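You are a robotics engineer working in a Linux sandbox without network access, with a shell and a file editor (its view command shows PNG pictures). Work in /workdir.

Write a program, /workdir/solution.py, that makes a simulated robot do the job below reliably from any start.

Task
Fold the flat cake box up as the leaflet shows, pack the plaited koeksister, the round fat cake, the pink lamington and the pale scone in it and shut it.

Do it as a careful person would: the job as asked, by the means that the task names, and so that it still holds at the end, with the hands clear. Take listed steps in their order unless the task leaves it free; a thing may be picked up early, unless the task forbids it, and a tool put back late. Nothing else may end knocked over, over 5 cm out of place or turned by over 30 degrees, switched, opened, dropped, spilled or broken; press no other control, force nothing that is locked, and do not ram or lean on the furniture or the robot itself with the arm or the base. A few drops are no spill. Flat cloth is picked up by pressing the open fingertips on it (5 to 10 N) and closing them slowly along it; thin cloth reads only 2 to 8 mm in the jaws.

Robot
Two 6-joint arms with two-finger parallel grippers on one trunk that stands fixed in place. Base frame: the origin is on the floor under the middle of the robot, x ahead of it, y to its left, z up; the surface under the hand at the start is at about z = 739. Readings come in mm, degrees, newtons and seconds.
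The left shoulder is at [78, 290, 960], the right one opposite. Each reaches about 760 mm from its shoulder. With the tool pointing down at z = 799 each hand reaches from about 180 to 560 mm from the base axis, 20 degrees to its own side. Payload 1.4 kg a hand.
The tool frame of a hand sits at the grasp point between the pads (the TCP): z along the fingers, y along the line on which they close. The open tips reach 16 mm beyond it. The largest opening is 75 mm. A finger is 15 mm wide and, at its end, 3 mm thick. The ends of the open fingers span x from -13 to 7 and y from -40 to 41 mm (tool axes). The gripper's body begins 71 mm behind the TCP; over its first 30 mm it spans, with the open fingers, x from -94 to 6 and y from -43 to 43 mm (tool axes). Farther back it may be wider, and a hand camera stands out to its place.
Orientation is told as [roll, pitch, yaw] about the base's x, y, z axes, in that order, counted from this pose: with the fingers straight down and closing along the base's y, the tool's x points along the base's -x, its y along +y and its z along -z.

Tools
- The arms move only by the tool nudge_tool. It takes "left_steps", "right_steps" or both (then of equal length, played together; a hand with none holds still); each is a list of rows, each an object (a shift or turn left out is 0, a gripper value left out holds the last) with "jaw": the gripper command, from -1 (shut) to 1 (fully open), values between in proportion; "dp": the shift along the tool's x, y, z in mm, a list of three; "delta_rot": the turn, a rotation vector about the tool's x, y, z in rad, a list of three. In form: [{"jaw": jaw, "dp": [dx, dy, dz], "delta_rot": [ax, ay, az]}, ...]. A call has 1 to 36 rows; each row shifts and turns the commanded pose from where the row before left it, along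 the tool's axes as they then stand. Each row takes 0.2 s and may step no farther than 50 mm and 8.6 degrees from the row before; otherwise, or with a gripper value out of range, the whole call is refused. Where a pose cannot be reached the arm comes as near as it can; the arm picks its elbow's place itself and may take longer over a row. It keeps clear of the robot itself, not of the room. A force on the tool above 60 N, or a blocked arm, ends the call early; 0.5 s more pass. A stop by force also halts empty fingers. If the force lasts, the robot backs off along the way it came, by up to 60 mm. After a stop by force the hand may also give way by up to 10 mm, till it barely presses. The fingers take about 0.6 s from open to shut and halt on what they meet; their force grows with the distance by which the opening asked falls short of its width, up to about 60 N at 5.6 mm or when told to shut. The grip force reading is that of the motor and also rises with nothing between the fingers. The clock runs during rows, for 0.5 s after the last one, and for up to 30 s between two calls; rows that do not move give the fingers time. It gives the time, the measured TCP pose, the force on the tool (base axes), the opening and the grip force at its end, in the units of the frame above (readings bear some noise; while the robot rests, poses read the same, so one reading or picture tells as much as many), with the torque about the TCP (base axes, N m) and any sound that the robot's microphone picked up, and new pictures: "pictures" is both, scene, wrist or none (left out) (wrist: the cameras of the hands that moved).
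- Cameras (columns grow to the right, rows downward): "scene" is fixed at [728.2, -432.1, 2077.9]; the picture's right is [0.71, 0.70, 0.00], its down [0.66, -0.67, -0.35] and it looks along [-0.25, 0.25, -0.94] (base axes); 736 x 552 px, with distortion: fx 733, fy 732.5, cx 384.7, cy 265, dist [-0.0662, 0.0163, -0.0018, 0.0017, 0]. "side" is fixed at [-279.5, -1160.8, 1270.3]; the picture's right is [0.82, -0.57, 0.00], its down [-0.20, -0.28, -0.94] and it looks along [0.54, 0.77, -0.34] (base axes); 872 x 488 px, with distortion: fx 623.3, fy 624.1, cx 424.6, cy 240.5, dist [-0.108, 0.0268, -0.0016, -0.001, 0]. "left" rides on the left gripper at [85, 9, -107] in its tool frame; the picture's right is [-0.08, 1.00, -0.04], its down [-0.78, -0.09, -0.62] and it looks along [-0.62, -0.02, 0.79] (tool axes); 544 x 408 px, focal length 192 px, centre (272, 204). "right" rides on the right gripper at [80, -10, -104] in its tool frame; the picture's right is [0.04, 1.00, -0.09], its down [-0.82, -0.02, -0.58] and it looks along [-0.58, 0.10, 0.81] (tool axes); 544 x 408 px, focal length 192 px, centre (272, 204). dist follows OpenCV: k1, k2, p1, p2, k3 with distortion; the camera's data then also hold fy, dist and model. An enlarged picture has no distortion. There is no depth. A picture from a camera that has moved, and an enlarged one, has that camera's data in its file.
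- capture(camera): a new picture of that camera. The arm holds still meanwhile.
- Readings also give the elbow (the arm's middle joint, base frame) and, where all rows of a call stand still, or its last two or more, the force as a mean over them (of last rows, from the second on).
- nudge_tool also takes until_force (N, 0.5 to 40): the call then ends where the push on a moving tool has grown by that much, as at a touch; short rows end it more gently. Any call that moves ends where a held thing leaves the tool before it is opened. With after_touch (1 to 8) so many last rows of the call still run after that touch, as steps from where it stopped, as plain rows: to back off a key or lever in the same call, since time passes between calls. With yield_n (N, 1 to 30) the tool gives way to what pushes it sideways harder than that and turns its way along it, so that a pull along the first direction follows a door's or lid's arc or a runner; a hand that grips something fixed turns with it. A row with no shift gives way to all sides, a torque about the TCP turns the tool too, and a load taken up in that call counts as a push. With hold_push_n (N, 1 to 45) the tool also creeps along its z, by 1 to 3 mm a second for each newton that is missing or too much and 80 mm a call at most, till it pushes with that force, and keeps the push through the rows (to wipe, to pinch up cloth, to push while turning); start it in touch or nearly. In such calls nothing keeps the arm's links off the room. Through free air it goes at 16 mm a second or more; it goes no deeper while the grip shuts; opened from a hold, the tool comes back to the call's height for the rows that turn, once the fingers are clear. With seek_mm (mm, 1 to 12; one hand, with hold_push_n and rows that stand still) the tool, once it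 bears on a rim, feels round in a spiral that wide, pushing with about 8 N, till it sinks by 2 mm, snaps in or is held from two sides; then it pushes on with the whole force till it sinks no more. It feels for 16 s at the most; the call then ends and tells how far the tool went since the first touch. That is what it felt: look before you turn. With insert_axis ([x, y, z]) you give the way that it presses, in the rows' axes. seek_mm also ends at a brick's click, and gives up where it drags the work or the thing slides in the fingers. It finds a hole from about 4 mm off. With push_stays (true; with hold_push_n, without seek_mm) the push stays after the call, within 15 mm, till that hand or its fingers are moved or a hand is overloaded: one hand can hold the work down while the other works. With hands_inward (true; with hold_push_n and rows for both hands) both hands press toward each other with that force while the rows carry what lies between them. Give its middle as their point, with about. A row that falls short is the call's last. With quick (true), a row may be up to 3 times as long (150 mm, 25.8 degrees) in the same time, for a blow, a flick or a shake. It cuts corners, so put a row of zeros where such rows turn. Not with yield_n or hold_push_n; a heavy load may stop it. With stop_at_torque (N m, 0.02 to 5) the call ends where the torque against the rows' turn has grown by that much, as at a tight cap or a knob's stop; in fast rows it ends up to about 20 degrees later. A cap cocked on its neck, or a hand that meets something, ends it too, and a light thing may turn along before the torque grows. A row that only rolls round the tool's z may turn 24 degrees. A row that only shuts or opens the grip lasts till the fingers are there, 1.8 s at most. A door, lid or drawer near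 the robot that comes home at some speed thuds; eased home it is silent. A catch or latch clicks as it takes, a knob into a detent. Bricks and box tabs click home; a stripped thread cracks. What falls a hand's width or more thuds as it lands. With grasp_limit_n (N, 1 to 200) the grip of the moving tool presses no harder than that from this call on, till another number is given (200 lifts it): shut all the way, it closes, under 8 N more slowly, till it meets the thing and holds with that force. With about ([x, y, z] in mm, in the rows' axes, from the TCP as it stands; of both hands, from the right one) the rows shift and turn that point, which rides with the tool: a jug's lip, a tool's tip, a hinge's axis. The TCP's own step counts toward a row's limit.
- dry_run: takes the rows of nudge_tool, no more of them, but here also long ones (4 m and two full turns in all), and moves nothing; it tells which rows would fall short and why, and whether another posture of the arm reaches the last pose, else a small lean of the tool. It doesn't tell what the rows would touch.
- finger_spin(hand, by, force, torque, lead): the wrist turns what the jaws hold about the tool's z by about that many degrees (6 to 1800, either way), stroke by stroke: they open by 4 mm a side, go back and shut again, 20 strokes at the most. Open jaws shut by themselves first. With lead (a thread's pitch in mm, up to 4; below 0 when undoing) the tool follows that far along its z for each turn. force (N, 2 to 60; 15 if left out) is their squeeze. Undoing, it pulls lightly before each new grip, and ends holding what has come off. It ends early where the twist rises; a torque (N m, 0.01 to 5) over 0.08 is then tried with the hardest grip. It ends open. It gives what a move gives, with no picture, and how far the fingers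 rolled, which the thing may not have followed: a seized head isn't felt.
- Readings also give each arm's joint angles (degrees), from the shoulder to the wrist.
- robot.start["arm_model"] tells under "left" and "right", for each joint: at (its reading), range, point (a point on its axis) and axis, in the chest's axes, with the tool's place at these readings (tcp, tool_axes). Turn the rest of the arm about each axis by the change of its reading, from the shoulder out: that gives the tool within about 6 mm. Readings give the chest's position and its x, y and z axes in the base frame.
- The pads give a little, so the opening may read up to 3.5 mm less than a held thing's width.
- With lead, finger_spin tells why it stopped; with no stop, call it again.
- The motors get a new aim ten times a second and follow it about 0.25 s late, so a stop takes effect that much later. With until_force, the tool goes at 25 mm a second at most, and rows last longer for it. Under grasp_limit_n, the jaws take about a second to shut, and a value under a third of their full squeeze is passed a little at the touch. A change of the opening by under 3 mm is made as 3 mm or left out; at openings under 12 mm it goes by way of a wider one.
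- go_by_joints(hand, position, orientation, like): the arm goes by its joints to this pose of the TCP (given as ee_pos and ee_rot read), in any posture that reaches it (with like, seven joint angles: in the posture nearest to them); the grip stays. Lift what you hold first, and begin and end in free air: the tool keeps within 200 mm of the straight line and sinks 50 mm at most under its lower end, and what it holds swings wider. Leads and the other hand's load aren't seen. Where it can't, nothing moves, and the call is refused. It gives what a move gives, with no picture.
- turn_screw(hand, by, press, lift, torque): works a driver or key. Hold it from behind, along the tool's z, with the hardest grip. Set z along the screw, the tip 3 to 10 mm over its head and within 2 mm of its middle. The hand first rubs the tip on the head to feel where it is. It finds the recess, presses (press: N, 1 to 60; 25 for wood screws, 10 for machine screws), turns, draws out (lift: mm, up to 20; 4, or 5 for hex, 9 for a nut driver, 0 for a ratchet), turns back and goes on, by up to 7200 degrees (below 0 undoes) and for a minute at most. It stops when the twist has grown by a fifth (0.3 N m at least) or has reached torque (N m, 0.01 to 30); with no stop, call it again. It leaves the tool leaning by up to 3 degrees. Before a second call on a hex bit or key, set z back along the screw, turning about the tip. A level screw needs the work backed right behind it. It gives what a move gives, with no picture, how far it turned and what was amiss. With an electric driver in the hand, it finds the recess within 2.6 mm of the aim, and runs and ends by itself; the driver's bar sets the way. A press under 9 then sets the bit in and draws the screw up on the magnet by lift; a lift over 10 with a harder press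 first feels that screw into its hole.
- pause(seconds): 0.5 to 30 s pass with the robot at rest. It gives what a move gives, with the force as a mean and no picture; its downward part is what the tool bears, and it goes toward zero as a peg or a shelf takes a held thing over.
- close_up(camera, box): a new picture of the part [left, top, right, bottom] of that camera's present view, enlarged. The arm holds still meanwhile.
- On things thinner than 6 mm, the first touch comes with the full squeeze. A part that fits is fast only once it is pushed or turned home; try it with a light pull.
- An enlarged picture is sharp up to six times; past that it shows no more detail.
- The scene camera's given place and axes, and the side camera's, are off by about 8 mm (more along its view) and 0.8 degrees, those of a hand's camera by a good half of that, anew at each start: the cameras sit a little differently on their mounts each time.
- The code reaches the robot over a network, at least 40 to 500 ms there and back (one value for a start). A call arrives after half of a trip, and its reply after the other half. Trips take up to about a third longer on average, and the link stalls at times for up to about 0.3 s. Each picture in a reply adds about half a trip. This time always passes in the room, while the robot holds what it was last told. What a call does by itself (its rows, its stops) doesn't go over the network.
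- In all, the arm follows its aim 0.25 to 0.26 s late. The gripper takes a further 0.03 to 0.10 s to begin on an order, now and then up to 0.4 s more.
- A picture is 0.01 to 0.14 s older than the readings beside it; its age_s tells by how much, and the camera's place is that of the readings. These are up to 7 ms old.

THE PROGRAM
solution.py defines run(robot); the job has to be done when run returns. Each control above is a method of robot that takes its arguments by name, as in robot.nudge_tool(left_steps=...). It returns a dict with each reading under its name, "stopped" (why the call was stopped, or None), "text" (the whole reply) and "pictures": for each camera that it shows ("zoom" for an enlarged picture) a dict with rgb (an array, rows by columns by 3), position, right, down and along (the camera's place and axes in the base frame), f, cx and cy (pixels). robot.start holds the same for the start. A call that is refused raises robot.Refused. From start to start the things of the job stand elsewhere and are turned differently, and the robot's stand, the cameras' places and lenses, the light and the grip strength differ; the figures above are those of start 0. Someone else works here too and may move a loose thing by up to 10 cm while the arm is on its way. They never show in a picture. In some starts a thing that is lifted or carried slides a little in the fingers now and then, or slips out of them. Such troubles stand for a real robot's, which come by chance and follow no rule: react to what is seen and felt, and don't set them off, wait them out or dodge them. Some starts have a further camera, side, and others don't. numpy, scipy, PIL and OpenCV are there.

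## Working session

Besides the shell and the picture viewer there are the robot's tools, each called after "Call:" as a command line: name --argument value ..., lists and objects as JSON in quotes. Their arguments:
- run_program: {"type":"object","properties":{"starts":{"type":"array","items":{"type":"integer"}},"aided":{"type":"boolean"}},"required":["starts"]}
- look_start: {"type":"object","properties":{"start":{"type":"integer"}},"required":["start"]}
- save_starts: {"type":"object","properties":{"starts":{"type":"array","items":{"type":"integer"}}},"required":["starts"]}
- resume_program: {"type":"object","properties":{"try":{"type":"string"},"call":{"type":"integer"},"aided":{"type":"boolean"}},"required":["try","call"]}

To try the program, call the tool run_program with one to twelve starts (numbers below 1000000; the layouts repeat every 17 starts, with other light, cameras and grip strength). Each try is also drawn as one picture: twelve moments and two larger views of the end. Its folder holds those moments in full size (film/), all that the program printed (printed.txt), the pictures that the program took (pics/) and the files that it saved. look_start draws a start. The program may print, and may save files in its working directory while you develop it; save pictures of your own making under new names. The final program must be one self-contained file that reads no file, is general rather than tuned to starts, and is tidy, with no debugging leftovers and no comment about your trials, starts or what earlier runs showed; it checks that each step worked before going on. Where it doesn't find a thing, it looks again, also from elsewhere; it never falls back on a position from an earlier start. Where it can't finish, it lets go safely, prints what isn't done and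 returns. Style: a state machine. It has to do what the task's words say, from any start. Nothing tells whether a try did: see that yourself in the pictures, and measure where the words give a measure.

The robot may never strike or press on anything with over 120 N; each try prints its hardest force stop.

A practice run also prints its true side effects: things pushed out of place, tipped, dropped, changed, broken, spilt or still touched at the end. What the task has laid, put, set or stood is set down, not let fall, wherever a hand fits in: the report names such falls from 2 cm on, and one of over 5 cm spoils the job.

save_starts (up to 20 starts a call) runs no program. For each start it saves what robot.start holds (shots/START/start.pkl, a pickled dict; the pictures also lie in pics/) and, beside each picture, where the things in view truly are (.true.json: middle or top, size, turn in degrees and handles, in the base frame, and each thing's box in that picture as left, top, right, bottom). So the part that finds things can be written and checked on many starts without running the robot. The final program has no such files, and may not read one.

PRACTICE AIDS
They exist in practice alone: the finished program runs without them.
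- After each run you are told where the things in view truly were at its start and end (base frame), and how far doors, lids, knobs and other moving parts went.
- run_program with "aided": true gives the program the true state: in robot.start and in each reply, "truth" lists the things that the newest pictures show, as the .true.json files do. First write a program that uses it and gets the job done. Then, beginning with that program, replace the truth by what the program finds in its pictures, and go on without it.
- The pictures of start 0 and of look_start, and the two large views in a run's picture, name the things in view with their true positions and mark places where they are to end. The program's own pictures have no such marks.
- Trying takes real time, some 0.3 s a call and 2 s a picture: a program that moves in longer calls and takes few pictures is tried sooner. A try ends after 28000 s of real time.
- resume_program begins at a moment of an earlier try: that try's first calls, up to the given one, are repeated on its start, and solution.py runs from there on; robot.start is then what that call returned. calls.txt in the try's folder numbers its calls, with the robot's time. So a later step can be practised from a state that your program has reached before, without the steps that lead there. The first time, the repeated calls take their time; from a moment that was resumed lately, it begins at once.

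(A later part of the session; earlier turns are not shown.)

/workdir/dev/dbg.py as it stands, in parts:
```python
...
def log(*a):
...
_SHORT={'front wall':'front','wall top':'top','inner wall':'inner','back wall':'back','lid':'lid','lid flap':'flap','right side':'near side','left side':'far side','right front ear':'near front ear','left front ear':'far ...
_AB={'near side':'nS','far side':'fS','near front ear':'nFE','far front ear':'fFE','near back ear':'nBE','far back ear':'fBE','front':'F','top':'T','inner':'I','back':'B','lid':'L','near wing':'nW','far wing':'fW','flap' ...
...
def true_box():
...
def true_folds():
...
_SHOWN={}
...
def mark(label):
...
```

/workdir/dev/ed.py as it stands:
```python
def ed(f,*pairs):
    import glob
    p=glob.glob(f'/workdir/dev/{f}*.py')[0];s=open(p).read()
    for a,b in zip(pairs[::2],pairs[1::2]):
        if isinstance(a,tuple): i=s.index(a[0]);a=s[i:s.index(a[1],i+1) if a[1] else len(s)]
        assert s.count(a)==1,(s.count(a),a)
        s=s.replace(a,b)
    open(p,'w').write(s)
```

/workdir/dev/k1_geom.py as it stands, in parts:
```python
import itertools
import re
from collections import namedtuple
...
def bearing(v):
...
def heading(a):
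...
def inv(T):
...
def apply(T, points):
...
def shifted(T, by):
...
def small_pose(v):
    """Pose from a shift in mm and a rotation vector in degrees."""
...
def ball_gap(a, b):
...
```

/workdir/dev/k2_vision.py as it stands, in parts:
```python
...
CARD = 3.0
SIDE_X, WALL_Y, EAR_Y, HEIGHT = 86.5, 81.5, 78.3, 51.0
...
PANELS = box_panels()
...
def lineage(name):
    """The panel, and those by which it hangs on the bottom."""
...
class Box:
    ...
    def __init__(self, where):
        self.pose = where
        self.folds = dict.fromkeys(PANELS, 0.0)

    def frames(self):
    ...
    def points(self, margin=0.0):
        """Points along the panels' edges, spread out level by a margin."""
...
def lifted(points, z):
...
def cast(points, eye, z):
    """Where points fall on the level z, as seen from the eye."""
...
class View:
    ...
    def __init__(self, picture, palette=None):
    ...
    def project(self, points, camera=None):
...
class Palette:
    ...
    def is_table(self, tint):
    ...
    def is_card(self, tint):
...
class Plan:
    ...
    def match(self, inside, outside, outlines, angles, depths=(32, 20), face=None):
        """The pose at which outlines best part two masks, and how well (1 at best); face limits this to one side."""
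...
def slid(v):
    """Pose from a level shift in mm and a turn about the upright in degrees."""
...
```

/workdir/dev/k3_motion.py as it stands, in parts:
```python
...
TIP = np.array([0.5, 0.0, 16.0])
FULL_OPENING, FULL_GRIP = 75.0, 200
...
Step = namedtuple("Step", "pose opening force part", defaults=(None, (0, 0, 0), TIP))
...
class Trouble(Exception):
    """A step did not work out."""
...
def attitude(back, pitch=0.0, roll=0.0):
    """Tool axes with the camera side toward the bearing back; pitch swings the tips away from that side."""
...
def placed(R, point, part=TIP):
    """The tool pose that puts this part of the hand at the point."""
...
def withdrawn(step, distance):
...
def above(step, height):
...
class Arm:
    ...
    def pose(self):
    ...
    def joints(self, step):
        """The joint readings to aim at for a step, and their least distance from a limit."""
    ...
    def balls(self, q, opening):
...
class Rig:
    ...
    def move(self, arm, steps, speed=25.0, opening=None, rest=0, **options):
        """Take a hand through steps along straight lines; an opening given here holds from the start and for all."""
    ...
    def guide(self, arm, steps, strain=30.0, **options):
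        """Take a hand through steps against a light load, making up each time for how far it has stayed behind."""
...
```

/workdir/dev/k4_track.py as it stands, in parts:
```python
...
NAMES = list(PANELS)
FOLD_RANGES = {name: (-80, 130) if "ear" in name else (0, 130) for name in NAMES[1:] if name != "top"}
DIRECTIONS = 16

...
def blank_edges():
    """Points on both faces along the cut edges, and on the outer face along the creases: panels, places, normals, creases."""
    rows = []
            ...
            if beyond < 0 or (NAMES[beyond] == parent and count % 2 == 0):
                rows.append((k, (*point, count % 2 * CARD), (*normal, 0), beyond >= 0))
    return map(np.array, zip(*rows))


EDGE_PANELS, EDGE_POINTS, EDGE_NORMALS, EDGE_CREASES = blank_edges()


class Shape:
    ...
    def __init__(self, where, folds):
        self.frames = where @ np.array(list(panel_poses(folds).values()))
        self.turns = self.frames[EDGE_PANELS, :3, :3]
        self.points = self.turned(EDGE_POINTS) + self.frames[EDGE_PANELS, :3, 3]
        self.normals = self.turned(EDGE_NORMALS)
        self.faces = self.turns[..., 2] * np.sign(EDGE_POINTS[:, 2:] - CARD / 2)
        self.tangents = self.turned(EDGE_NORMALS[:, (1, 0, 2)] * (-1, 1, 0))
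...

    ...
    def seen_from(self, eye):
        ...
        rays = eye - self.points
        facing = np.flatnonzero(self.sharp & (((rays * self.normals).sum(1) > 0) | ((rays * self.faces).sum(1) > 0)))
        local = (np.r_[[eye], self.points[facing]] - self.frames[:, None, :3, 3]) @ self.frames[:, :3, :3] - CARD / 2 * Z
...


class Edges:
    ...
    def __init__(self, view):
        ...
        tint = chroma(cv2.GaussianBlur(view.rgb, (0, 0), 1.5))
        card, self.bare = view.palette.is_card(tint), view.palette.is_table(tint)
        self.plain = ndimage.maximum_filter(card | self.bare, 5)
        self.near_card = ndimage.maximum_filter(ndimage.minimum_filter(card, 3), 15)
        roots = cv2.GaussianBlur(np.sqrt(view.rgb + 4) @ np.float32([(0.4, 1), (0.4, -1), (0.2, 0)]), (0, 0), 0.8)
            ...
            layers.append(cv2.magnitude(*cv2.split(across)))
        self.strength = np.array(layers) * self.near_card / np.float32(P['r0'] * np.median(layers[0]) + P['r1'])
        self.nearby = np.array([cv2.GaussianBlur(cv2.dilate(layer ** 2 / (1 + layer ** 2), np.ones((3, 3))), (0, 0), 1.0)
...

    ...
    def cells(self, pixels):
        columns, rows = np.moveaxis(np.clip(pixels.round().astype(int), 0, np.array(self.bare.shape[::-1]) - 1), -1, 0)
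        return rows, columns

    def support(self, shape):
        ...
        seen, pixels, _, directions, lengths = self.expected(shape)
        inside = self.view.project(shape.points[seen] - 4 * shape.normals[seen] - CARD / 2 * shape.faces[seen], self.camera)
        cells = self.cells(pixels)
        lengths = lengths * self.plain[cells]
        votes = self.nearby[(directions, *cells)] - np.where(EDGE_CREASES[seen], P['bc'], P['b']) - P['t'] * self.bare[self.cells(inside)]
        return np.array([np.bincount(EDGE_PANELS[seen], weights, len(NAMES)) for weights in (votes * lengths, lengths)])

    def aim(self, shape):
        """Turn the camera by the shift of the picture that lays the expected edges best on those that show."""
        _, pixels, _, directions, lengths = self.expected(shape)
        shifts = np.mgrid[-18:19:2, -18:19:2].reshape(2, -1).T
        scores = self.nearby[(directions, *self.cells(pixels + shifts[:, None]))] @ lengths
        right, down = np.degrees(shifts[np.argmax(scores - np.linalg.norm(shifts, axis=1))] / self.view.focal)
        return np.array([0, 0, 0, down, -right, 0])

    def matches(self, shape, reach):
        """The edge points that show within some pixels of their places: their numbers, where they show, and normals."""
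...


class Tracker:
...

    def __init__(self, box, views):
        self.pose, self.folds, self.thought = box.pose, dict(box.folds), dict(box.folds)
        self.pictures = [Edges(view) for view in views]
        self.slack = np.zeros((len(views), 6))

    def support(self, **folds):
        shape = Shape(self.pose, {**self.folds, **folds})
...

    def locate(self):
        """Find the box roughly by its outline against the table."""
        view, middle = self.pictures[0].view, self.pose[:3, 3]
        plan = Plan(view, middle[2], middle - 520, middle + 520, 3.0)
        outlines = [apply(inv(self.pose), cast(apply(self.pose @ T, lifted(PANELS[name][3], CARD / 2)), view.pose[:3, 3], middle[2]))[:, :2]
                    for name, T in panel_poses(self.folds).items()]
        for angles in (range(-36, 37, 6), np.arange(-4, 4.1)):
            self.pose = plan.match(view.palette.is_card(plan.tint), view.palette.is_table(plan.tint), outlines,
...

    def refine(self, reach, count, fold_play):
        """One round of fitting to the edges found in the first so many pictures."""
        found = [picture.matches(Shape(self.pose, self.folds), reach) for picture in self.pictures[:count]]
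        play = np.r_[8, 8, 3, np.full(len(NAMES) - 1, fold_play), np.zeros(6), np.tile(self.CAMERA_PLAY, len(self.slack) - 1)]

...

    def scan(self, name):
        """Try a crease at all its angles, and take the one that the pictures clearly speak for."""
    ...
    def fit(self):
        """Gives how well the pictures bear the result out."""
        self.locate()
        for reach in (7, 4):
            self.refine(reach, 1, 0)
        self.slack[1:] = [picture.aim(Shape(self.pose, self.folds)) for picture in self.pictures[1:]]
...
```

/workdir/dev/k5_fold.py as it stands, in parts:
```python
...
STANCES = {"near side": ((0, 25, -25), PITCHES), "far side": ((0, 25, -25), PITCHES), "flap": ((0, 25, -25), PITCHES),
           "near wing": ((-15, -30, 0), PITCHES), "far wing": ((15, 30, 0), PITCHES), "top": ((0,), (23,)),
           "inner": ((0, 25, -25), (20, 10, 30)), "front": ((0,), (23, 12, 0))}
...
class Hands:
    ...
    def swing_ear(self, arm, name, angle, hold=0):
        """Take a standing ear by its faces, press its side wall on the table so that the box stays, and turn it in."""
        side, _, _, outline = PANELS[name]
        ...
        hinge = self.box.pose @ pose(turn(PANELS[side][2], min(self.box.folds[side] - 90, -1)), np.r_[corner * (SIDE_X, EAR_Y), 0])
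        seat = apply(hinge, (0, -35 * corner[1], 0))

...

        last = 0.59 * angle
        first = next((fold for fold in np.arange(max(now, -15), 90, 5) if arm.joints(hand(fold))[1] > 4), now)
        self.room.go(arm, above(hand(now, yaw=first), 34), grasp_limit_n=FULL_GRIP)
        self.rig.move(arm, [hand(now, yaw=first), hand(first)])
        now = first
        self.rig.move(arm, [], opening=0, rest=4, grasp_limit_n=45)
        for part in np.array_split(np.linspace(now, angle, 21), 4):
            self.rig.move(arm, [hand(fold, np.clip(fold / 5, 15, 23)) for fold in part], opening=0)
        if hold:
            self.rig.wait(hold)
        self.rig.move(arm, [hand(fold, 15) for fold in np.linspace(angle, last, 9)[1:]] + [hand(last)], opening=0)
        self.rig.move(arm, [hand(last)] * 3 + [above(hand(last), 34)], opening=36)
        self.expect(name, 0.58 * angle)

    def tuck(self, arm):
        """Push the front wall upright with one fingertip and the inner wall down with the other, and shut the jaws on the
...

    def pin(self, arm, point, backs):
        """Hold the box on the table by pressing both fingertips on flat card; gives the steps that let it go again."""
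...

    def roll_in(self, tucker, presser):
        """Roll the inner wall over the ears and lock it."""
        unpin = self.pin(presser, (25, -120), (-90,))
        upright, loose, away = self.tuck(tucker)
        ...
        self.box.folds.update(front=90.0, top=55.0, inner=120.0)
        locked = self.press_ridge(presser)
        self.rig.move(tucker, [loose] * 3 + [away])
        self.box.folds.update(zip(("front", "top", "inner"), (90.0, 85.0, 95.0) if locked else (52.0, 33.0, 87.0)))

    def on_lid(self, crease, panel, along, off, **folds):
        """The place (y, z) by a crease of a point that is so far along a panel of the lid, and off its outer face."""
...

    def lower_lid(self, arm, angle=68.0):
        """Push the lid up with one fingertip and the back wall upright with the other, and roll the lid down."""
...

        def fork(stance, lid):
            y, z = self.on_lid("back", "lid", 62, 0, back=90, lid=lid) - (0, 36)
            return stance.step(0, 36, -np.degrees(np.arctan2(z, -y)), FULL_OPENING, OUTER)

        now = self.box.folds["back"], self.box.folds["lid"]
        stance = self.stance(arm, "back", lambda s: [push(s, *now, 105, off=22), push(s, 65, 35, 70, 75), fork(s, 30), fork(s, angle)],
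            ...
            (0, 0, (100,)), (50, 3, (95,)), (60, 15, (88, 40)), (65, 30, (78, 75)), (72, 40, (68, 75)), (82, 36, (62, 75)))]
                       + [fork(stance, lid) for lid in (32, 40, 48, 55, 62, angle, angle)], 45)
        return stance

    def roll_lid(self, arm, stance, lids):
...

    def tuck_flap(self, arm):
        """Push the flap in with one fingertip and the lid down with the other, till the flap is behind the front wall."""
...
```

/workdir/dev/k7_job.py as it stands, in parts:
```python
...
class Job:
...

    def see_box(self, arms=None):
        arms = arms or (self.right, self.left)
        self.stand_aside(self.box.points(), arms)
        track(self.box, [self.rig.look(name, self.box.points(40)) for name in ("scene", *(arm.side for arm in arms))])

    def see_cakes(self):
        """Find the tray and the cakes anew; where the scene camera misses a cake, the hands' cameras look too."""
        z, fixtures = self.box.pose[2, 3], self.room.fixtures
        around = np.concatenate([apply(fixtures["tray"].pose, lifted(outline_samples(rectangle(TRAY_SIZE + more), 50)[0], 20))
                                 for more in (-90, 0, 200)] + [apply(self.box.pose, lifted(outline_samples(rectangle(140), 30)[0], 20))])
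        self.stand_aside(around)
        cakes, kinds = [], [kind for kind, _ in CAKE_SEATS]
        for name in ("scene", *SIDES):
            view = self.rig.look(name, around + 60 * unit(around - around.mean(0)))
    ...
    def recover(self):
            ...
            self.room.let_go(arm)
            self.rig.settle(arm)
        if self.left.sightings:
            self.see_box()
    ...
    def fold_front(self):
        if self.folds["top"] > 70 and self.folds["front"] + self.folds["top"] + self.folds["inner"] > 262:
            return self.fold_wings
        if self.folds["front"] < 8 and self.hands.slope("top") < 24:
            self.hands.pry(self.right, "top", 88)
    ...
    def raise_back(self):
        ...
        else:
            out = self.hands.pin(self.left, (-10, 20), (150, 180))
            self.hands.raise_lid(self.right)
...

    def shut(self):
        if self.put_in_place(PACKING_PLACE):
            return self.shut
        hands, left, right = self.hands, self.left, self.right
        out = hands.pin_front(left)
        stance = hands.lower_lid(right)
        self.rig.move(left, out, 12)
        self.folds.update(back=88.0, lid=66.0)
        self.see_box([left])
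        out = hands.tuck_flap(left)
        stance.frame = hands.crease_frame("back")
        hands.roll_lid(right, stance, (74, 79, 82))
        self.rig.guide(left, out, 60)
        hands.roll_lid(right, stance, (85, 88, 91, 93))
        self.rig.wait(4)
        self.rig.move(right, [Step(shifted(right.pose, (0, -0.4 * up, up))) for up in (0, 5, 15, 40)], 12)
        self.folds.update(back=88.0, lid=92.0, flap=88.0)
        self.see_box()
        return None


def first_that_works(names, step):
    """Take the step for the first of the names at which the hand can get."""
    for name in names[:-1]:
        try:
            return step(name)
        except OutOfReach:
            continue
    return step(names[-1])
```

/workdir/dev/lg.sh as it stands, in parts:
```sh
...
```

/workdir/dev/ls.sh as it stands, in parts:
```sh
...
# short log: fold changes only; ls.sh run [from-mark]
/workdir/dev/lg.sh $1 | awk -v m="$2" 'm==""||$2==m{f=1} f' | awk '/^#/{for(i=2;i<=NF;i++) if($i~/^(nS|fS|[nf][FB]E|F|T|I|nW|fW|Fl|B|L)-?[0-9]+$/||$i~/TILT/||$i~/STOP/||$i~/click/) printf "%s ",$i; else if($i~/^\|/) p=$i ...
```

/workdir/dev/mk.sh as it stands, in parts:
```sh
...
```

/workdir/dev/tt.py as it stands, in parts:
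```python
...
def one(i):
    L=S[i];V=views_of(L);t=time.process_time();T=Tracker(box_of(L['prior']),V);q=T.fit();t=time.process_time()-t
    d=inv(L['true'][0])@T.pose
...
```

```bash
cd /workdir; cat > /tmp/e.py <<'E'
exec(open('/workdir/dev/ed.py').read())
ed('k4_t',
('FOLD_RANGES = {','DIRECTIONS = 16'),
'''TRIED_FOLDS = {**{name: np.arange(-80 if "ear" in name else 0, 112, 3.5) for name in NAMES[1:]}, "front": np.arange(0, 94, 3),
               "top": np.arange(0, 91, 30), "inner": np.arange(0, 128, 3.5), "back": np.arange(0, 93, 2), "lid": np.arange(0, 98, 1.5)}
''',
'''        self.turns = self''','''        self.outlines = [apply(frame, lifted(panel[3], CARD / 2)) for frame, panel in zip(self.frames, PANELS.values())]
        self.turns = self''',
'''        card, self.bare = view.palette.is_card(tint), view.palette.is_table(tint)
        self.plain = ndimage.maximum_filter(card | self.bare, 5)
        self.near_card = ''','''        card, bare = view.palette.is_card(tint), view.palette.is_table(tint)
        self.plain = ndimage.maximum_filter(card | bare, 5)
        self.card = cv2.resize(card.astype(np.float32) - bare, None, fx=0.25, fy=0.25, interpolation=cv2.INTER_AREA)
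        near_card = ''','* self.near_card /','* near_card /','self.bare.shape','self.plain.shape',
('''        inside = self.view''','''    def aim'''),
'''        cells = self.cells(pixels)
        lengths = lengths * self.plain[cells]
        votes = self.nearby[(directions, *cells)] - np.where(EDGE_CREASES[seen], P['bc'], P['b'])
        return np.array([np.bincount(EDGE_PANELS[seen], weights, len(NAMES)) for weights in (votes * lengths, lengths)])

    def cover(self, shape):
        """How many square millimetres more of card than of table show within the box's outline."""
        inside = np.zeros(self.card.shape, np.uint8)
        for outline in shape.outlines:
            cv2.fillConvexPoly(inside, np.clip(self.view.project(outline, self.camera) - 1, -4000, 4000).astype(np.int32), 1, shift=2)
        depth = np.linalg.norm(shape.points.mean(0) - self.camera[:3, 3])
        return np.vdot(self.card, inside) * (4 * depth / self.view.focal[0]) ** 2

''',
('''    def support(self, **folds)''','''    def locate'''),
'''    def support(self, folds):
        return sum(picture.support(Shape(self.pose, folds)) for picture in self.pictures)

    def merits(self, folds):
        """How much speaks for these folds in all, against those that were thought, and for each panel by itself."""
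        shape = Shape(self.pose, folds)
        votes = sum(picture.support(shape)[0] for picture in self.pictures)
        changes = np.abs([folds[name] - self.thought[name] for name in NAMES])
        return (votes.sum() + sum(picture.cover(shape) for picture in self.pictures) / P['area']
                - (P['p0'] * np.minimum(changes / 15, 1) + P['p1'] * changes).sum()), *votes

''',
('''    def scan(self''',''),
'''    def search(self, name, folds):
        """The folds with the best angles for a crease and for those beyond it, and their merit."""
        angles = np.r_[folds[name], TRIED_FOLDS[name]]
        merits = np.array([self.merits({**folds, name: angle}) for angle in angles])
        beyond = [other for other in NAMES if PANELS[other][0] == name]
        own, chosen = merits[:, 1 + NAMES.index(name)], [np.argmax(merits[:, 0])]
        for k in np.argsort(-own):
            if beyond and len(chosen) < 3 + (name == "top") and np.abs(angles[chosen] - angles[k]).min() > 4 * len(chosen) - 2:
                chosen.append(k)
        results = []
        for k in chosen:
            result = {**folds, name: angles[k]}, merits[k, 0]
            for other in beyond:
                result = self.search(other, result[0])
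            results.append(result)
        return max(results, key=lambda result: result[1])

    def doubts(self, name, least):
        """Whether the pictures give too little support to a panel or to one beyond it."""
        votes, lengths = self.support(self.folds)[:, [name in lineage(other) for other in NAMES]]
        return (votes < least * lengths - 1).any()

    def fit(self):
        """Gives how well the pictures bear the result out."""
        for reach in (7, 4):
            self.refine(reach, 1, 0)
        self.slack[1:] = [picture.aim(Shape(self.pose, self.folds)) for picture in self.pictures[1:]]
        self.place_cameras()
        self.refine(4, len(self.pictures), 0)
        for least in P['doubt']:
            for name in NAMES:
                if PANELS[name][0] == "bottom" and self.doubts(name, least):
                    found = self.search(name, self.folds)[0]
                    self.thought.update({other: found[other] for other in NAMES if found[other] != self.folds[other]})
                    self.folds = found
            for reach in (4, 3):
                self.refine(reach, len(self.pictures), 10)
        return np.divide(*self.support(self.folds).sum(1) + (0, 1))


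def track(box, views):
    """Bring the box's pose and folds up to date; tells whether the views show it well enough."""
    pictures, best = [Edges(view) for view in views], (-1, None)
    for moved in (True, False):
        tracker = Tracker(box, pictures)
        if moved:
            tracker.locate()
        best = max(best, (tracker.fit(), tracker), key=lambda pair: pair[0])
        if best[0] > 0.38:
            break
    quality, tracker = best
    box.last=best#DBG
    box.pose = tracker.pose
    if quality > 0.3:
        box.folds.update(tracker.folds)
    return quality > 0.3
''',
'''    def __init__(self, box, views):''','''    def __init__(self, box, pictures):''',
'''        self.pictures = [Edges(view) for view in views]
        self.slack = np.zeros((len(views), 6))
''','''        self.pictures, self.slack = pictures, np.zeros((len(pictures), 6))
        self.place_cameras()
''',
'''(range(-36, 37, 6), np.arange(-4, 4.1))''','''(range(-72, 73, 6), range(-4, 5))''')
ed('tt',"T=Tracker(box_of(L['prior']),V);q=T.fit()","b=box_of(L['prior']);track(b,V);q,T=b.last","t=0.5,","area=600,","p0=1.5","p0=5")
E
python3 /tmp/e.py;  python3 dev/tt.py 'range(400)' show=50
```

```text
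30 048_start9 q0.51 [1.7 2.1 0.5] F:90>7(15) T:85>89(8) I:95>14(93)
34 048_start9 q0.23 [ 1.6 45.5  0.5] fFE:89>95(87) fBE:89>1(89) F:90>93(22) T:85>32(8)
44 052_start9 q0.53 [-0.2  0.1  0.3] F:90>51(86)
48 053_start9 q0.51 [-0.6  0.1  0.3] F:50>50(86)
90 057_start0 q0.45 [-0.3 -0.1 -0.4] nW:0>35(0)
98 057_start0 q0.46 [ 0.3  0.  -0.7] T:15>-1(25) I:28>33(7) nW:0>37(0)
99 057_start0 q0.44 [ 0.2  0.1 -0.5] nW:0>36(0)
100 057_start0 q0.46 [ 0.1  0.7 -0.5] T:20>20(65) I:38>62(14)
119 057_start1 q0.51 [-0.3 -0.4 -0.1] nBE:92>91(82)
123 057_start1 q0.49 [-0.4  0.5  0.4] fFE:92>91(75)
146 057_start12 q0.53 [0.7 0.3 0.6] T:1>29(0) I:78>50(74)
187 057_start5 q0.51 [-0.3  1.5  0.5] T:21>31(11)
212 057_start8 q0.47 [ 0.6 -0.4  0.2] T:12>34(12)
213 057_start8 q0.48 [ 0.5 -0.9  0.2] T:12>35(12)
234 058_start0 q0.47 [ 0.6 -0.1 -0.7] nW:0>37(0)
237 058_start0 q0.46 [-0.1 -0.  -0.7] nW:0>36(0)
267 058_start1 q0.51 [-1.2 -0.   0.1] nFE:-43>-43(11)
298 058_start1 q0.53 [-1.5  0.3  0.1] I:87>34(87)
299 058_start1 q0.24 [  3.7 -26.5  -3.3] F:90>73(90) I:87>118(87) B:90>86(50) L:64>6(42) Fl:57>107(57)
300 058_start1 q0.54 [-1.2  0.2 -0.3] I:87>35(87)
393 058_start5 q0.51 [-0.1 -0.2  0.7] fW:97>88(97)
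394 058_start5 q0.27 [ -0.3 -34.    0.1] F:90>13(90) I:96>32(97) B:90>92(49) L:65>1(44) Fl:60>42(19)
395 058_start5 q0.50 [-1.2 -0.1 -0.1] I:97>49(97) fW:97>87(97)
396 058_start5 q0.38 [-3.1 -4.6  0.4] Fl:88>48(25)
bad 24 of 397 t 1.7 max 29.0 q [0.23 0.46 0.51] pose [-0.03  0.06  0.18] [1.03 1.   0.73]
nS -0.1/0.8 fS 0.1/1.1 nFE 0.3/2.8 fFE 0.2/1.3 nBE 0.9/1.6 fBE 0.6/1.3 F -0.4/1.8 T -1.2/7.1 I 0.5/14.4 B -0.0/1.1 L 0.1/37.1 nW 1.6/2.4 fW 0.7/2.5 Fl 0.1/3.6
```

```bash
cd /workdir; cat > /tmp/e.py <<'E'
exec(open('/workdir/dev/ed.py').read())
ed('k4_t',
'''        self.outlines = [apply(frame, lifted(panel[3], CARD / 2)) for frame, panel in zip(self.frames, PANELS.values())]
''','''        self.outlines = OUTLINES @ self.frames[:, :3, :3].transpose(0, 2, 1) + self.frames[:, None, :3, 3]
''',
'''= blank_edges()
''','''= blank_edges()
OUTLINES = np.array([lifted(np.pad(panel[3], ((0, 12 - len(panel[3])), (0, 0)), "edge"), CARD / 2) for panel in PANELS.values()])
''',
'''        for outline in shape.outlines:
            cv2.fillConvexPoly(inside, np.clip(self.view.project(outline, self.camera) - 1, -4000, 4000).astype(np.int32), 1, shift=2)
''','''        for outline in np.clip(self.view.project(shape.outlines, self.camera) - 1, -4000, 4000).astype(np.int32):
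            cv2.fillConvexPoly(inside, outline, 1, shift=2)
''',
('''        outlines = [apply(inv(self.pose), cast(''','''    def refine'''),
'''        outlines = [apply(inv(self.pose), cast(outline, view.pose[:3, 3], middle[2]))[:, :2] for outline in Shape(self.pose, self.folds).outlines]
        self.pose = plan.match(view.palette.is_card(plan.tint), view.palette.is_table(plan.tint), outlines,
                               bearing(self.pose[:, 0]) + np.arange(-72, 73, 6), (20, 16))[0]

    def align(self):
        """Lay the box's edges on those in the scene camera's view, and then aim the hands' cameras at them."""
        trials = [self.pose @ slid((0, 0, angle)) for angle in range(-8, 9)]
        (_, slack), where = max(((self.pictures[0].aim(Shape(T, self.folds), 50, 0.1), T) for T in trials), key=lambda trial: trial[0][0])
        camera = self.pictures[0].camera
        middle = apply(camera @ small_pose(-slack) @ inv(camera), where[None, :3, 3])
        self.pose = pose(where[:3, :3], cast(middle, camera[:3, 3], where[2, 3])[0])
        self.refine(4, 1, 0)
        self.slack[1:] = [picture.aim(Shape(self.pose, self.folds), 18, 1)[1] for picture in self.pictures[1:]]
        self.place_cameras()
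        self.refine(4, len(self.pictures), 0)

''',
'middle + 520, 3.0)','middle + 520)',
('''    def aim(self''','''    def matches'''),
'''    def aim(self, shape, reach, toll):
        """The turn of the camera, by some pixels at a toll for each, that lays the expected edges best on those that show."""
        _, pixels, _, directions, lengths = self.expected(shape)
        shifts = np.mgrid[-reach:reach + 1:2, -reach:reach + 1:2].reshape(2, -1).T
        scores = self.nearby[(directions, *self.cells(pixels + shifts[:, None]))] @ lengths - toll * np.linalg.norm(shifts, axis=1)
        right, down = np.degrees(shifts[np.argmax(scores)] / self.view.focal)
        return scores.max(), np.array([0, 0, 0, down, -right, 0])

''',
('''        for reach in (7, 4):''','''        for least in'''),'''        self.locate()
        self.align()
''',
'''if PANELS[name][0] == "bottom" and self''','''if PANELS[name][0] == "bottom" and name not in self.fast and self''',
'''np.full(len(NAMES) - 1, fold_play)''','''[fold_play * (name not in self.fast) for name in NAMES[1:]]''',
'''    def __init__(self, box, pictures):
        self.pose, self.folds, self.thought = box.pose, dict(box.folds), dict(box.folds)
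''','''    def __init__(self, box, folds, pictures):
        self.pose, self.folds, self.thought = box.pose, dict(folds), dict(folds)
        self.fast = LOCKED_PANELS if box.locked else ()
''',
'DIRECTIONS = 16','LOCKED_PANELS = ("front", "top", "inner", "near side", "far side", "near front ear", "far front ear")\nDIRECTIONS = 16',
'''    for moved in (True, False):
        tracker = Tracker(box, pictures)
        if moved:
            tracker.locate()
''','''    springy = ("back", "lid") if box.locked else ("front", "top", "inner")
    for folds in (box.folds, {**box.folds, **{name: 0.62 * box.folds[name] for name in springy}}):
        tracker = Tracker(box, folds, pictures)
''','best[0] > 0.38','best[0] > 0.41')
ed('k2','''        self.folds = dict.fromkeys(PANELS, 0.0)
''','''        self.folds, self.locked = dict.fromkeys(PANELS, 0.0), False
''')
ed('tt',"b=box_of(L['prior']);","b=box_of(L['prior']);b.locked=L['true'][1]['front']>88 and L['true'][1]['top']>70;")
E
python3 /tmp/e.py;  python3 dev/tt.py '[30,34,44,48,90,234,267,298,299,300,393,394,395,396]' show=50
cat > /tmp/d.py <<'E'
__name__='x';exec(open('/workdir/dev/tt.py').read())
L=S[234];V=views_of(L);b=box_of(L['prior']);T=Tracker(b,b.folds,[Edges(v) for v in V]);T.locate();T.align();k=NAMES.index('near wing')
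for a in (0,5,10,20,30,37,45):
    f={**T.folds,'near wing':a};s=Shape(T.pose,f);print(a,round(T.merits(f)[0],1),[p.support(s)[:,k].round(1) for p in T.pictures],[round(p.cover(s)/600,1) for p in T.pictures])
print(T.slack)
E
python3 /tmp/d.py
```

```text
30 048_start9 q0.51 [1.6 2.1 0.6] F:90>7(15) T:85>89(8) I:95>14(93)
34 048_start9 q0.51 [2.1 2.5 0.6] T:85>52(8) I:95>56(93)
44 052_start9 q0.53 [-0.2  0.1  0.3] F:90>51(86)
48 053_start9 q0.51 [-0.6  0.1  0.3] F:50>50(86)
90 057_start0 q0.45 [-0.3 -0.1 -0.4] nW:0>35(0)
234 058_start0 q0.47 [ 0.6 -0.1 -0.7] nW:0>37(0)
267 058_start1 q0.51 [-1.5  0.1  0.2] nFE:-43>-43(11)
298 058_start1 q0.54 [-0.8 -0.   0.1] nBE:91>99(91)
299 058_start1 q0.53 [-1.1 -1.  -0.3] Fl:57>66(57)
393 058_start5 q0.51 [-0.1 -0.5  0.7] fW:97>88(97)
394 058_start5 q0.48 [-0.8  0.2  0.1] Fl:60>42(19)
395 058_start5 q0.50 [-1.2  0.  -0.2] fW:97>87(97)
bad 12 of 14 t 2.9 max 8.4 q [0.45 0.46 0.51] pose [-0.53  0.06  0.16] [1.61 1.78 0.67]
nS 0.0/0.5 fS 0.0/0.4 nFE 0.0/1.9 fFE 0.0/1.0 nBE 0.6/2.1 fBE 0.3/2.2 F 0.0/32.2 T 0.1/43.6 I 0.0/34.8 B 0.5/1.3 L 0.1/1.7 nW 1.4/2.6 fW 0.7/9.0 Fl -1.7/14.6
0 720.0 [array([10., 19.]), array([2., 4.]), array([-5.4, 17.4])] [np.float64(151.4), np.float64(179.6), np.float64(67.3)]
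5 718.3 [array([ 9.7, 19. ]), array([2., 4.]), array([-4.9, 14.4])] [np.float64(151.3), np.float64(179.5), np.float64(67.2)]
10 715.7 [array([ 9.2, 19. ]), array([2., 4.]), array([-4.9, 15.1])] [np.float64(151.1), np.float64(179.4), np.float64(67.2)]
20 713.9 [array([10.1, 22. ]), array([2.2, 5. ]), array([-5.1, 15.2])] [np.float64(150.8), np.float64(179.2), np.float64(67.0)]
30 722.4 [array([18.9, 38. ]), array([1.6, 5. ]), array([-4.4, 12.2])] [np.float64(151.0), np.float64(178.9), np.float64(66.8)]
37 722.0 [array([19.8, 38. ]), array([0.5, 6.9]), array([-4.4, 12.5])] [np.float64(151.1), np.float64(178.8), np.float64(66.7)]
45 718.5 [array([17.8, 38. ]), array([0. , 7.6]), array([-4.5, 12.9])] [np.float64(151.1), np.float64(178.1), np.float64(66.7)]
[[ 0.    0.    0.    0.    0.    0.  ]
 [-0.87  0.92  0.33 -0.09 -0.1   0.23]
 [ 0.06  0.9  -0.05 -0.09  0.12  0.06]]
```

```bash
cd /workdir; cat > /tmp/e.py <<'E'
exec(open('/workdir/dev/ed.py').read())
ed('k4_t',
'''panels, places, normals, creases."""''','''panels, places, normals, parents."""''',
'(*normal, 0), beyond >= 0))','(*normal, 0), beyond))',
'EDGE_CREASES = blank_edges()','EDGE_PARENTS = blank_edges()\nEDGE_CREASES = EDGE_PARENTS >= 0',
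'''        self.normals = self.turned(EDGE_NORMALS)
''','''        self.flanks = np.where(EDGE_CREASES[:, None], -self.frames[EDGE_PARENTS, :3, 2], self.turned(EDGE_NORMALS))
''','rays * self.normals','rays * self.flanks',
('    def doubts','    def fit'),'',
('''        for least in''','''        return np.divide'''),
'''        for _ in range(2):
            before = self.folds
            for name in NAMES:
                if PANELS[name][0] == "bottom" and name not in self.fast:
                    self.folds = self.search(name, self.folds)[0]
            news = {name: self.folds[name] for name in NAMES if abs(self.folds[name] - before[name]) > 4}
            self.thought.update(news)
            for reach in (4, 3, 3):
                self.refine(reach, len(self.pictures), 10)
            if not news:
                break
''',
('''    def support(self, folds)''','''    def merits'''),'',
'''        return np.divide(*self.support(self.folds).sum(1) + (0, 1))''',
'''        votes, lengths = sum(picture.support(Shape(self.pose, self.folds)).sum(1) for picture in self.pictures)
        return votes / (lengths + 1)''')
E
python3 /tmp/e.py;  (python3 dev/tt.py 'range(400)' show=50 > /tmp/tt.out 2>&1 &)
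cat > /tmp/f1.py <<'E'
exec(open('/workdir/dev/off.py').read())
job=loadstate('058:0','fold_sides');H=job.hands;R,Lf=job.right,job.left;box=job.box
for k in list(job.room.fixtures):
    if k!='wall': del job.room.fixtures[k]
for P in ((412,-240),(395,-330)):
  box.pose=R.foot@pose(p=(*P,739));box.pose[:3,:3]=np.eye(3)
  for name in ('near front ear','far front ear'):
    side,_,_,outline=PANELS[name];corner=np.sign(outline[0]);sense=corner[0]*corner[1]
    hinge=box.pose@pose(p=np.r_[corner*(SIDE_X,EAR_Y),0])
    sw=np.concatenate([R.balls(R.joints(Step(hinge@placed(attitude(180+sense*(f-90)),39*heading(90*corner[1]+sense*f)+34*Z)))[0],50 if f<0 else 0) for f in range(-15,160,15)])
    res=[]
    for x,back,pitch,roll in itertools.product((-55,0,55),(90,120,150,180),(20,40,55),(-52,-30,0,30,52)):
        st=Step(box.pose@placed(attitude(back,pitch,roll),(x,175,CARD),TIP+5.5*X),0.0,-12*Z)
        e=job.room.ease(Lf,[withdrawn(st,60),st])
        if e>3: res.append((round(ball_gap(Lf.balls(Lf.joints(Step(st.pose))[0],0),sw)),round(e),x,back,pitch,roll))
    print(P,name,sorted(res)[::-1][:7])
E
python3 /tmp/f1.py
```

```text
(412, -240) near front ear [(71, 37, 55, 150, 20, 52), (45, 16, 55, 120, 40, 30), (39, 37, 55, 180, 20, 52), (38, 37, 0, 150, 20, 52), (27, 38, 55, 150, 20, 30), (24, 16, 55, 150, 40, 30), (21, 37, 0, 180, 20, 52)]
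(412, -240) far front ear [(57, 13, 0, 90, 40, -52), (53, 36, -55, 90, 40, -30), (50, 37, 0, 180, 20, 52), (47, 37, 55, 180, 20, 52), (39, 23, -55, 120, 40, -30), (39, 19, -55, 90, 20, -30), (36, 37, 55, 150, 20, 52)]
(395, -330) near front ear [(71, 26, 55, 150, 20, 52), (50, 16, 55, 120, 40, 30), (39, 37, 55, 180, 20, 52), (38, 37, 0, 150, 20, 52), (36, 9, 55, 150, 20, 30), (24, 16, 55, 150, 40, 30), (21, 34, 0, 180, 20, 52)]
(395, -330) far front ear [(57, 4, 0, 90, 40, -52), (53, 21, -55, 90, 40, -30), (50, 34, 0, 180, 20, 52), (44, 37, 55, 180, 20, 52), (39, 11, -55, 90, 20, -30), (39, 8, -55, 120, 40, -30), (36, 26, 55, 150, 20, 52)]
```

```bash
cd /workdir; cat > /tmp/e.py <<'E'
exec(open('/workdir/dev/ed.py').read())
ed('k5',
'''"""Take a standing ear by its faces, press its side wall on the table so that the box stays, and turn it in."""''','''"""Take a standing ear by its faces and turn it in, while the other hand keeps the box from turning along."""''',
('''        seat = apply(hinge''','''        last = 0.59'''),'''
        def hand(fold, yaw=None):
            axes = attitude(180 + sense * ((fold if yaw is None else yaw) - 90))
            return Step(hinge @ placed(axes, 39 * heading(90 * corner[1] + sense * fold) + 34 * Z), 50)

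''',
'''        self.room.go(arm, above(hand(now, yaw=first), 34)''','''        unpin = self.pin(self.rig.other(arm), (52, 174), [(150, 20, 52)], 0)
        self.room.go(arm, above(hand(now, yaw=first), 34)''',
('''        now = first
''','''        self.rig.move(arm, [hand(last)] * 3'''),
'''        self.rig.move(arm, [], opening=0, rest=4, grasp_limit_n=45)
        for part in np.array_split(np.linspace(first, angle, 21), 3):
            self.rig.move(arm, [above(hand(fold), -3) for fold in part], opening=0)
        self.rig.wait(hold)
        self.rig.move(arm, [above(hand(fold), -3) for fold in np.linspace(angle, last, 9)[1:]], opening=0)
''',
'''        self.expect(name, 0.58 * angle)
''','''        self.expect(name, 0.58 * angle)
        self.rig.move(self.rig.other(arm), unpin, 15)
''',
('''    def pin(self''','''    def roll_in'''),
'''    def pin(self, arm, point, attitudes, opening=FULL_OPENING):
        """Hold the box on the table by pressing the fingertips on flat card; gives the steps that let it go again."""
        def steps(angles):
            step = Step(self.box.pose @ placed(attitude(*angles), (*point, CARD), TIP + 5.5 * X), opening, -14 * Z)
            return [withdrawn(above(step, 8), 72), above(step, 8), above(step, -1), step]

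        way = max(map(steps, attitudes), key=lambda way: self.room.ease(arm, way))
        log('pin',self.room.ease(arm, way))
        self.room.go(arm, way[0], grasp_limit_n=FULL_GRIP)
        self.rig.move(arm, way[1:], 15)
        return way[2::-1]

''',
'(25, -120), (-90,))','(25, -120), itertools.product((-90,), (20, 28, 36)))',
'''        locked = self.press_ridge(presser)
''','''        locked = self.box.locked = self.press_ridge(presser)
        self.box.folds.update(zip(("front", "top", "inner"), (90.0, 86.0, 94.0) if locked else (52.0, 33.0, 87.0)))
''',
'''[away])
        self.box.folds.update(zip(("front", "top", "inner"), (90.0, 85.0, 95.0) if locked else (52.0, 33.0, 87.0)))
''','''[away])
''')
ed('k5','locked = self.box.locked = self','locked = self')
ed('k7','(-10, 20), (150, 180))','(-10, 20), itertools.product((150, 180), (20, 28, 36)))',
('''    def see_box(''','''    def see_cakes'''),
'''    def see_box(self, arms=None):
        """See where the box is and how it is folded; where it isn't found, or not all of it, look again."""
        arms, margin = arms or (self.right, self.left), 40
        for _ in range(4):
            self.stand_aside(self.box.points(margin - 40), arms)
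            views = [self.rig.look(name, self.box.points(margin)) for name in ("scene", *(arm.side for arm in arms))]
            before, found = self.box.points(), track(self.box, views)
            if found and margin == 40 and np.abs(self.box.points() - before).max() < 50:
                return
            margin = 40 if found else 200
        raise Trouble("the box isn't to be seen")

''',
'''        if self.folds["top"] > 70 and self.folds["front"] + self.folds["top"] + self.folds["inner"] > 262:
            return self.fold_wings
''','''        self.box.locked = self.rig.clicks > 0 and self.folds["front"] > 80 and self.folds["top"] + self.folds["inner"] > 165
        if self.box.locked:
            return self.fold_wings
''',
('''    def shut(self''','''

def first_that'''),
'''    def shut(self):
        if self.put_in_place(PACKING_PLACE):
            return self.shut
        hands, left, right = self.hands, self.left, self.right
        out = hands.pin_front(left)
        stance = hands.lower_lid(right)
        self.rig.move(left, out, 12)
        self.see_box([left])
        out = hands.tuck_flap(left)
        stance.frame = hands.crease_frame("back")
        hands.roll_lid(right, stance, (74, 79, 82))
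        self.rig.guide(left, out, 60)
        hands.press_home(right, stance, 82)
        self.see_box()
        return self.check_lid

    def check_lid(self):
        slope = 180 - self.folds["back"] - self.folds["lid"]
        if slope > 18:
            return self.shut
        if slope > 3 or self.folds["back"] < 84:
            self.hands.press_again(self.right)
            self.see_box()
            return self.check_lid
        if min(self.folds["flap"] - 76, *(self.folds[wing] - 85 for wing in WINGS)) < 0:
            raise Trouble("the flap or a wing is outside the box")
        return None
''',
'''            self.rig.settle(arm)
''','''            with contextlib.suppress(Trouble):
                self.rig.settle(arm)
''')
ed('k1','import itertools\n','import contextlib\nimport itertools\n')
ed('k5',
'''for lid in (32, 40, 48, 55, 62, angle, angle)], 45)
''','''for lid in (32, 40, 48, 55, 62, angle, angle)], 45)
        self.box.folds.update(back=89.0, lid=angle - 3)
''',
('''        def fork(stance, lid):
            y, z = self.on_lid("back", "lid", 62''','''        now = self.box.folds["back"]'''),
'''        fork = functools.partial(self.lid_fork, along=62)
''',
'''    def lower_lid(self''','''    def lid_fork(self, stance, lid, along=68):
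        """The step with one fingertip behind the upright back wall and the other on the lid."""
        y, z = self.on_lid("back", "lid", along, 0, back=90, lid=lid) - (0, 36)
        return stance.step(0, 36, -np.degrees(np.arctan2(z, -y)), FULL_OPENING, OUTER)

    def lower_lid(self''',
('''        def fork(stance, lid):
            y, z = self.on_lid("back", "lid", 68''','''    def tuck_flap'''),
'''        self.rig.guide(arm, [self.lid_fork(stance, lid) for lid in lids], 45)
        self.box.folds.update(back=89.0, lid=lids[-1], flap=180.0 - lids[-1])

    def press_home(self, arm, stance, now):
        """Roll the lid right down, hold it there for the creases to set, and leave it."""
        self.roll_lid(arm, stance, np.arange(93, now, -2.8)[::-1])
        self.rig.wait(4)
        self.rig.move(arm, [Step(shifted(arm.pose, up * (Z - 0.4 * self.box.pose[:3, 1]))) for up in (0, 5, 15, 40)], 12)

    def press_again(self, arm):
        """Press down a lid whose flap is in."""
        now = min(88, self.box.folds["back"] + self.box.folds["lid"] - 92)
        stance = self.stance(arm, "back", lambda s: [withdrawn(self.lid_fork(s, now), 50), self.lid_fork(s, 93)], ((0,), (30, 20, 40)))
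        self.room.go(arm, withdrawn(self.lid_fork(stance, now), 50), grasp_limit_n=FULL_GRIP)
        self.rig.guide(arm, [withdrawn(self.lid_fork(stance, now), distance) for distance in (15, 5, 0)])
        self.press_home(arm, stance, now)

''')
ed('k1','import itertools\n','import functools\nimport itertools\n')
E
python3 /tmp/e.py
cat > dev/x5.py <<'E'
_track0=track
def track(box,views):
    prior=(box.pose.copy(),dict(box.folds));t=_tm.process_time();ok=_track0(box,views);q,T=box.__dict__.pop('last');s=f'see q{q:.2f} {_tm.process_time()-t:.0f}s'
    L=_REC[-1]['look']=dict(prior=prior,views=[(v.pose,v.palette.card,v.palette.table) for v in views],locked=box.locked,got=(box.pose.copy(),dict(T.folds)))
    if _TRUTH:
        L.update(W=job.W,true=(job.W@true_box(),true_folds()),fresh=[_SHORT[k[14:]] for k,t in _TRUTH.items() if k[14:] in _SHORT and t.get('n',0)>_N[0]-len(views)-1])
        d=inv(L['true'][0])@box.pose;d=np.r_[d[:2,3],bearing(d[:,0])]
        if np.abs(d).max()>2.5: s+=f' POSE{d}'
        s+=''.join(f" ERR:{_AB[k]}={T.folds[k]:.0f}({L['true'][1][k]:.0f})" for k in L['fresh'] if abs(T.folds[k]-L['true'][1][k])>(15 if k in('top','inner') else 5))
    else: s+=f" @{box.pose[0,3]:.0f},{box.pose[1,3]:.0f},{bearing(box.pose[:,0]):.0f}"+''.join(f" {_AB[k]}={T.folds[k]:.0f}" for k in _AB if abs(T.folds[k]-_SHOWN.get(k,0))>3);_SHOWN.update(T.folds)
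    log(s);return ok
def main(robot):
    global job
    if not _STATE: job=Job(robot);job.next='look_over';job.count={}
    job.count={};bad=0
    if not _STATE: job.recover()
    while job.next:
        n=job.next;job.count[n]=job.count.get(n,0)+1
        if job.count[n]>LIMIT.get(n,4) or bad>2: print('gave up',n);break
        try: bad and job.recover();s=getattr(job,n)();job.next=s and s.__name__;bad=0
        except Trouble as e: log('TROUBLE',e);print(n,'trouble:',str(e)[:80]);bad+=1
        if n=='look_over' and _TRUTH: job.W=job.box.pose@inv(true_box());log('W',apply(job.W,true_box()[:3,3])-true_box()[:3,3],bearing(job.W[:,0]))
        mark(n if job.next!=n else f'{n}{job.count[n]}')
        if n==STOP and job.next!=n: break
LIMIT={'fold_sides':18,'fold_ears':12,'fold_front':14,'fold_wings':16,'raise_back':8,'pack':12,'shut':3};STOP=None
E
sed -i 's#/^==/{print p#/^see/{if(NF>3||substr($2,2)<0.4) printf "<%s> ",substr($0,5); next} /^pin/{next} /^==/{print p#' dev/ls.sh
dev/mk.sh dev/x5.py; sleep 420; cat /tmp/tt.out
```

```text
(no output)
```

```bash
cd /workdir; cat /tmp/tt.out; pgrep -af tt.py | head -3; tail -3 solution.py | cut -c1-150
```

```text
        mark(n if job.next!=n else f'{n}{job.count[n]}')
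        if n==STOP and job.next!=n: break
LIMIT={'fold_sides':18,'fold_ears':12,'fold_front':14,'fold_wings':16,'raise_back':8,'pack':12,'shut':3};STOP=None
```

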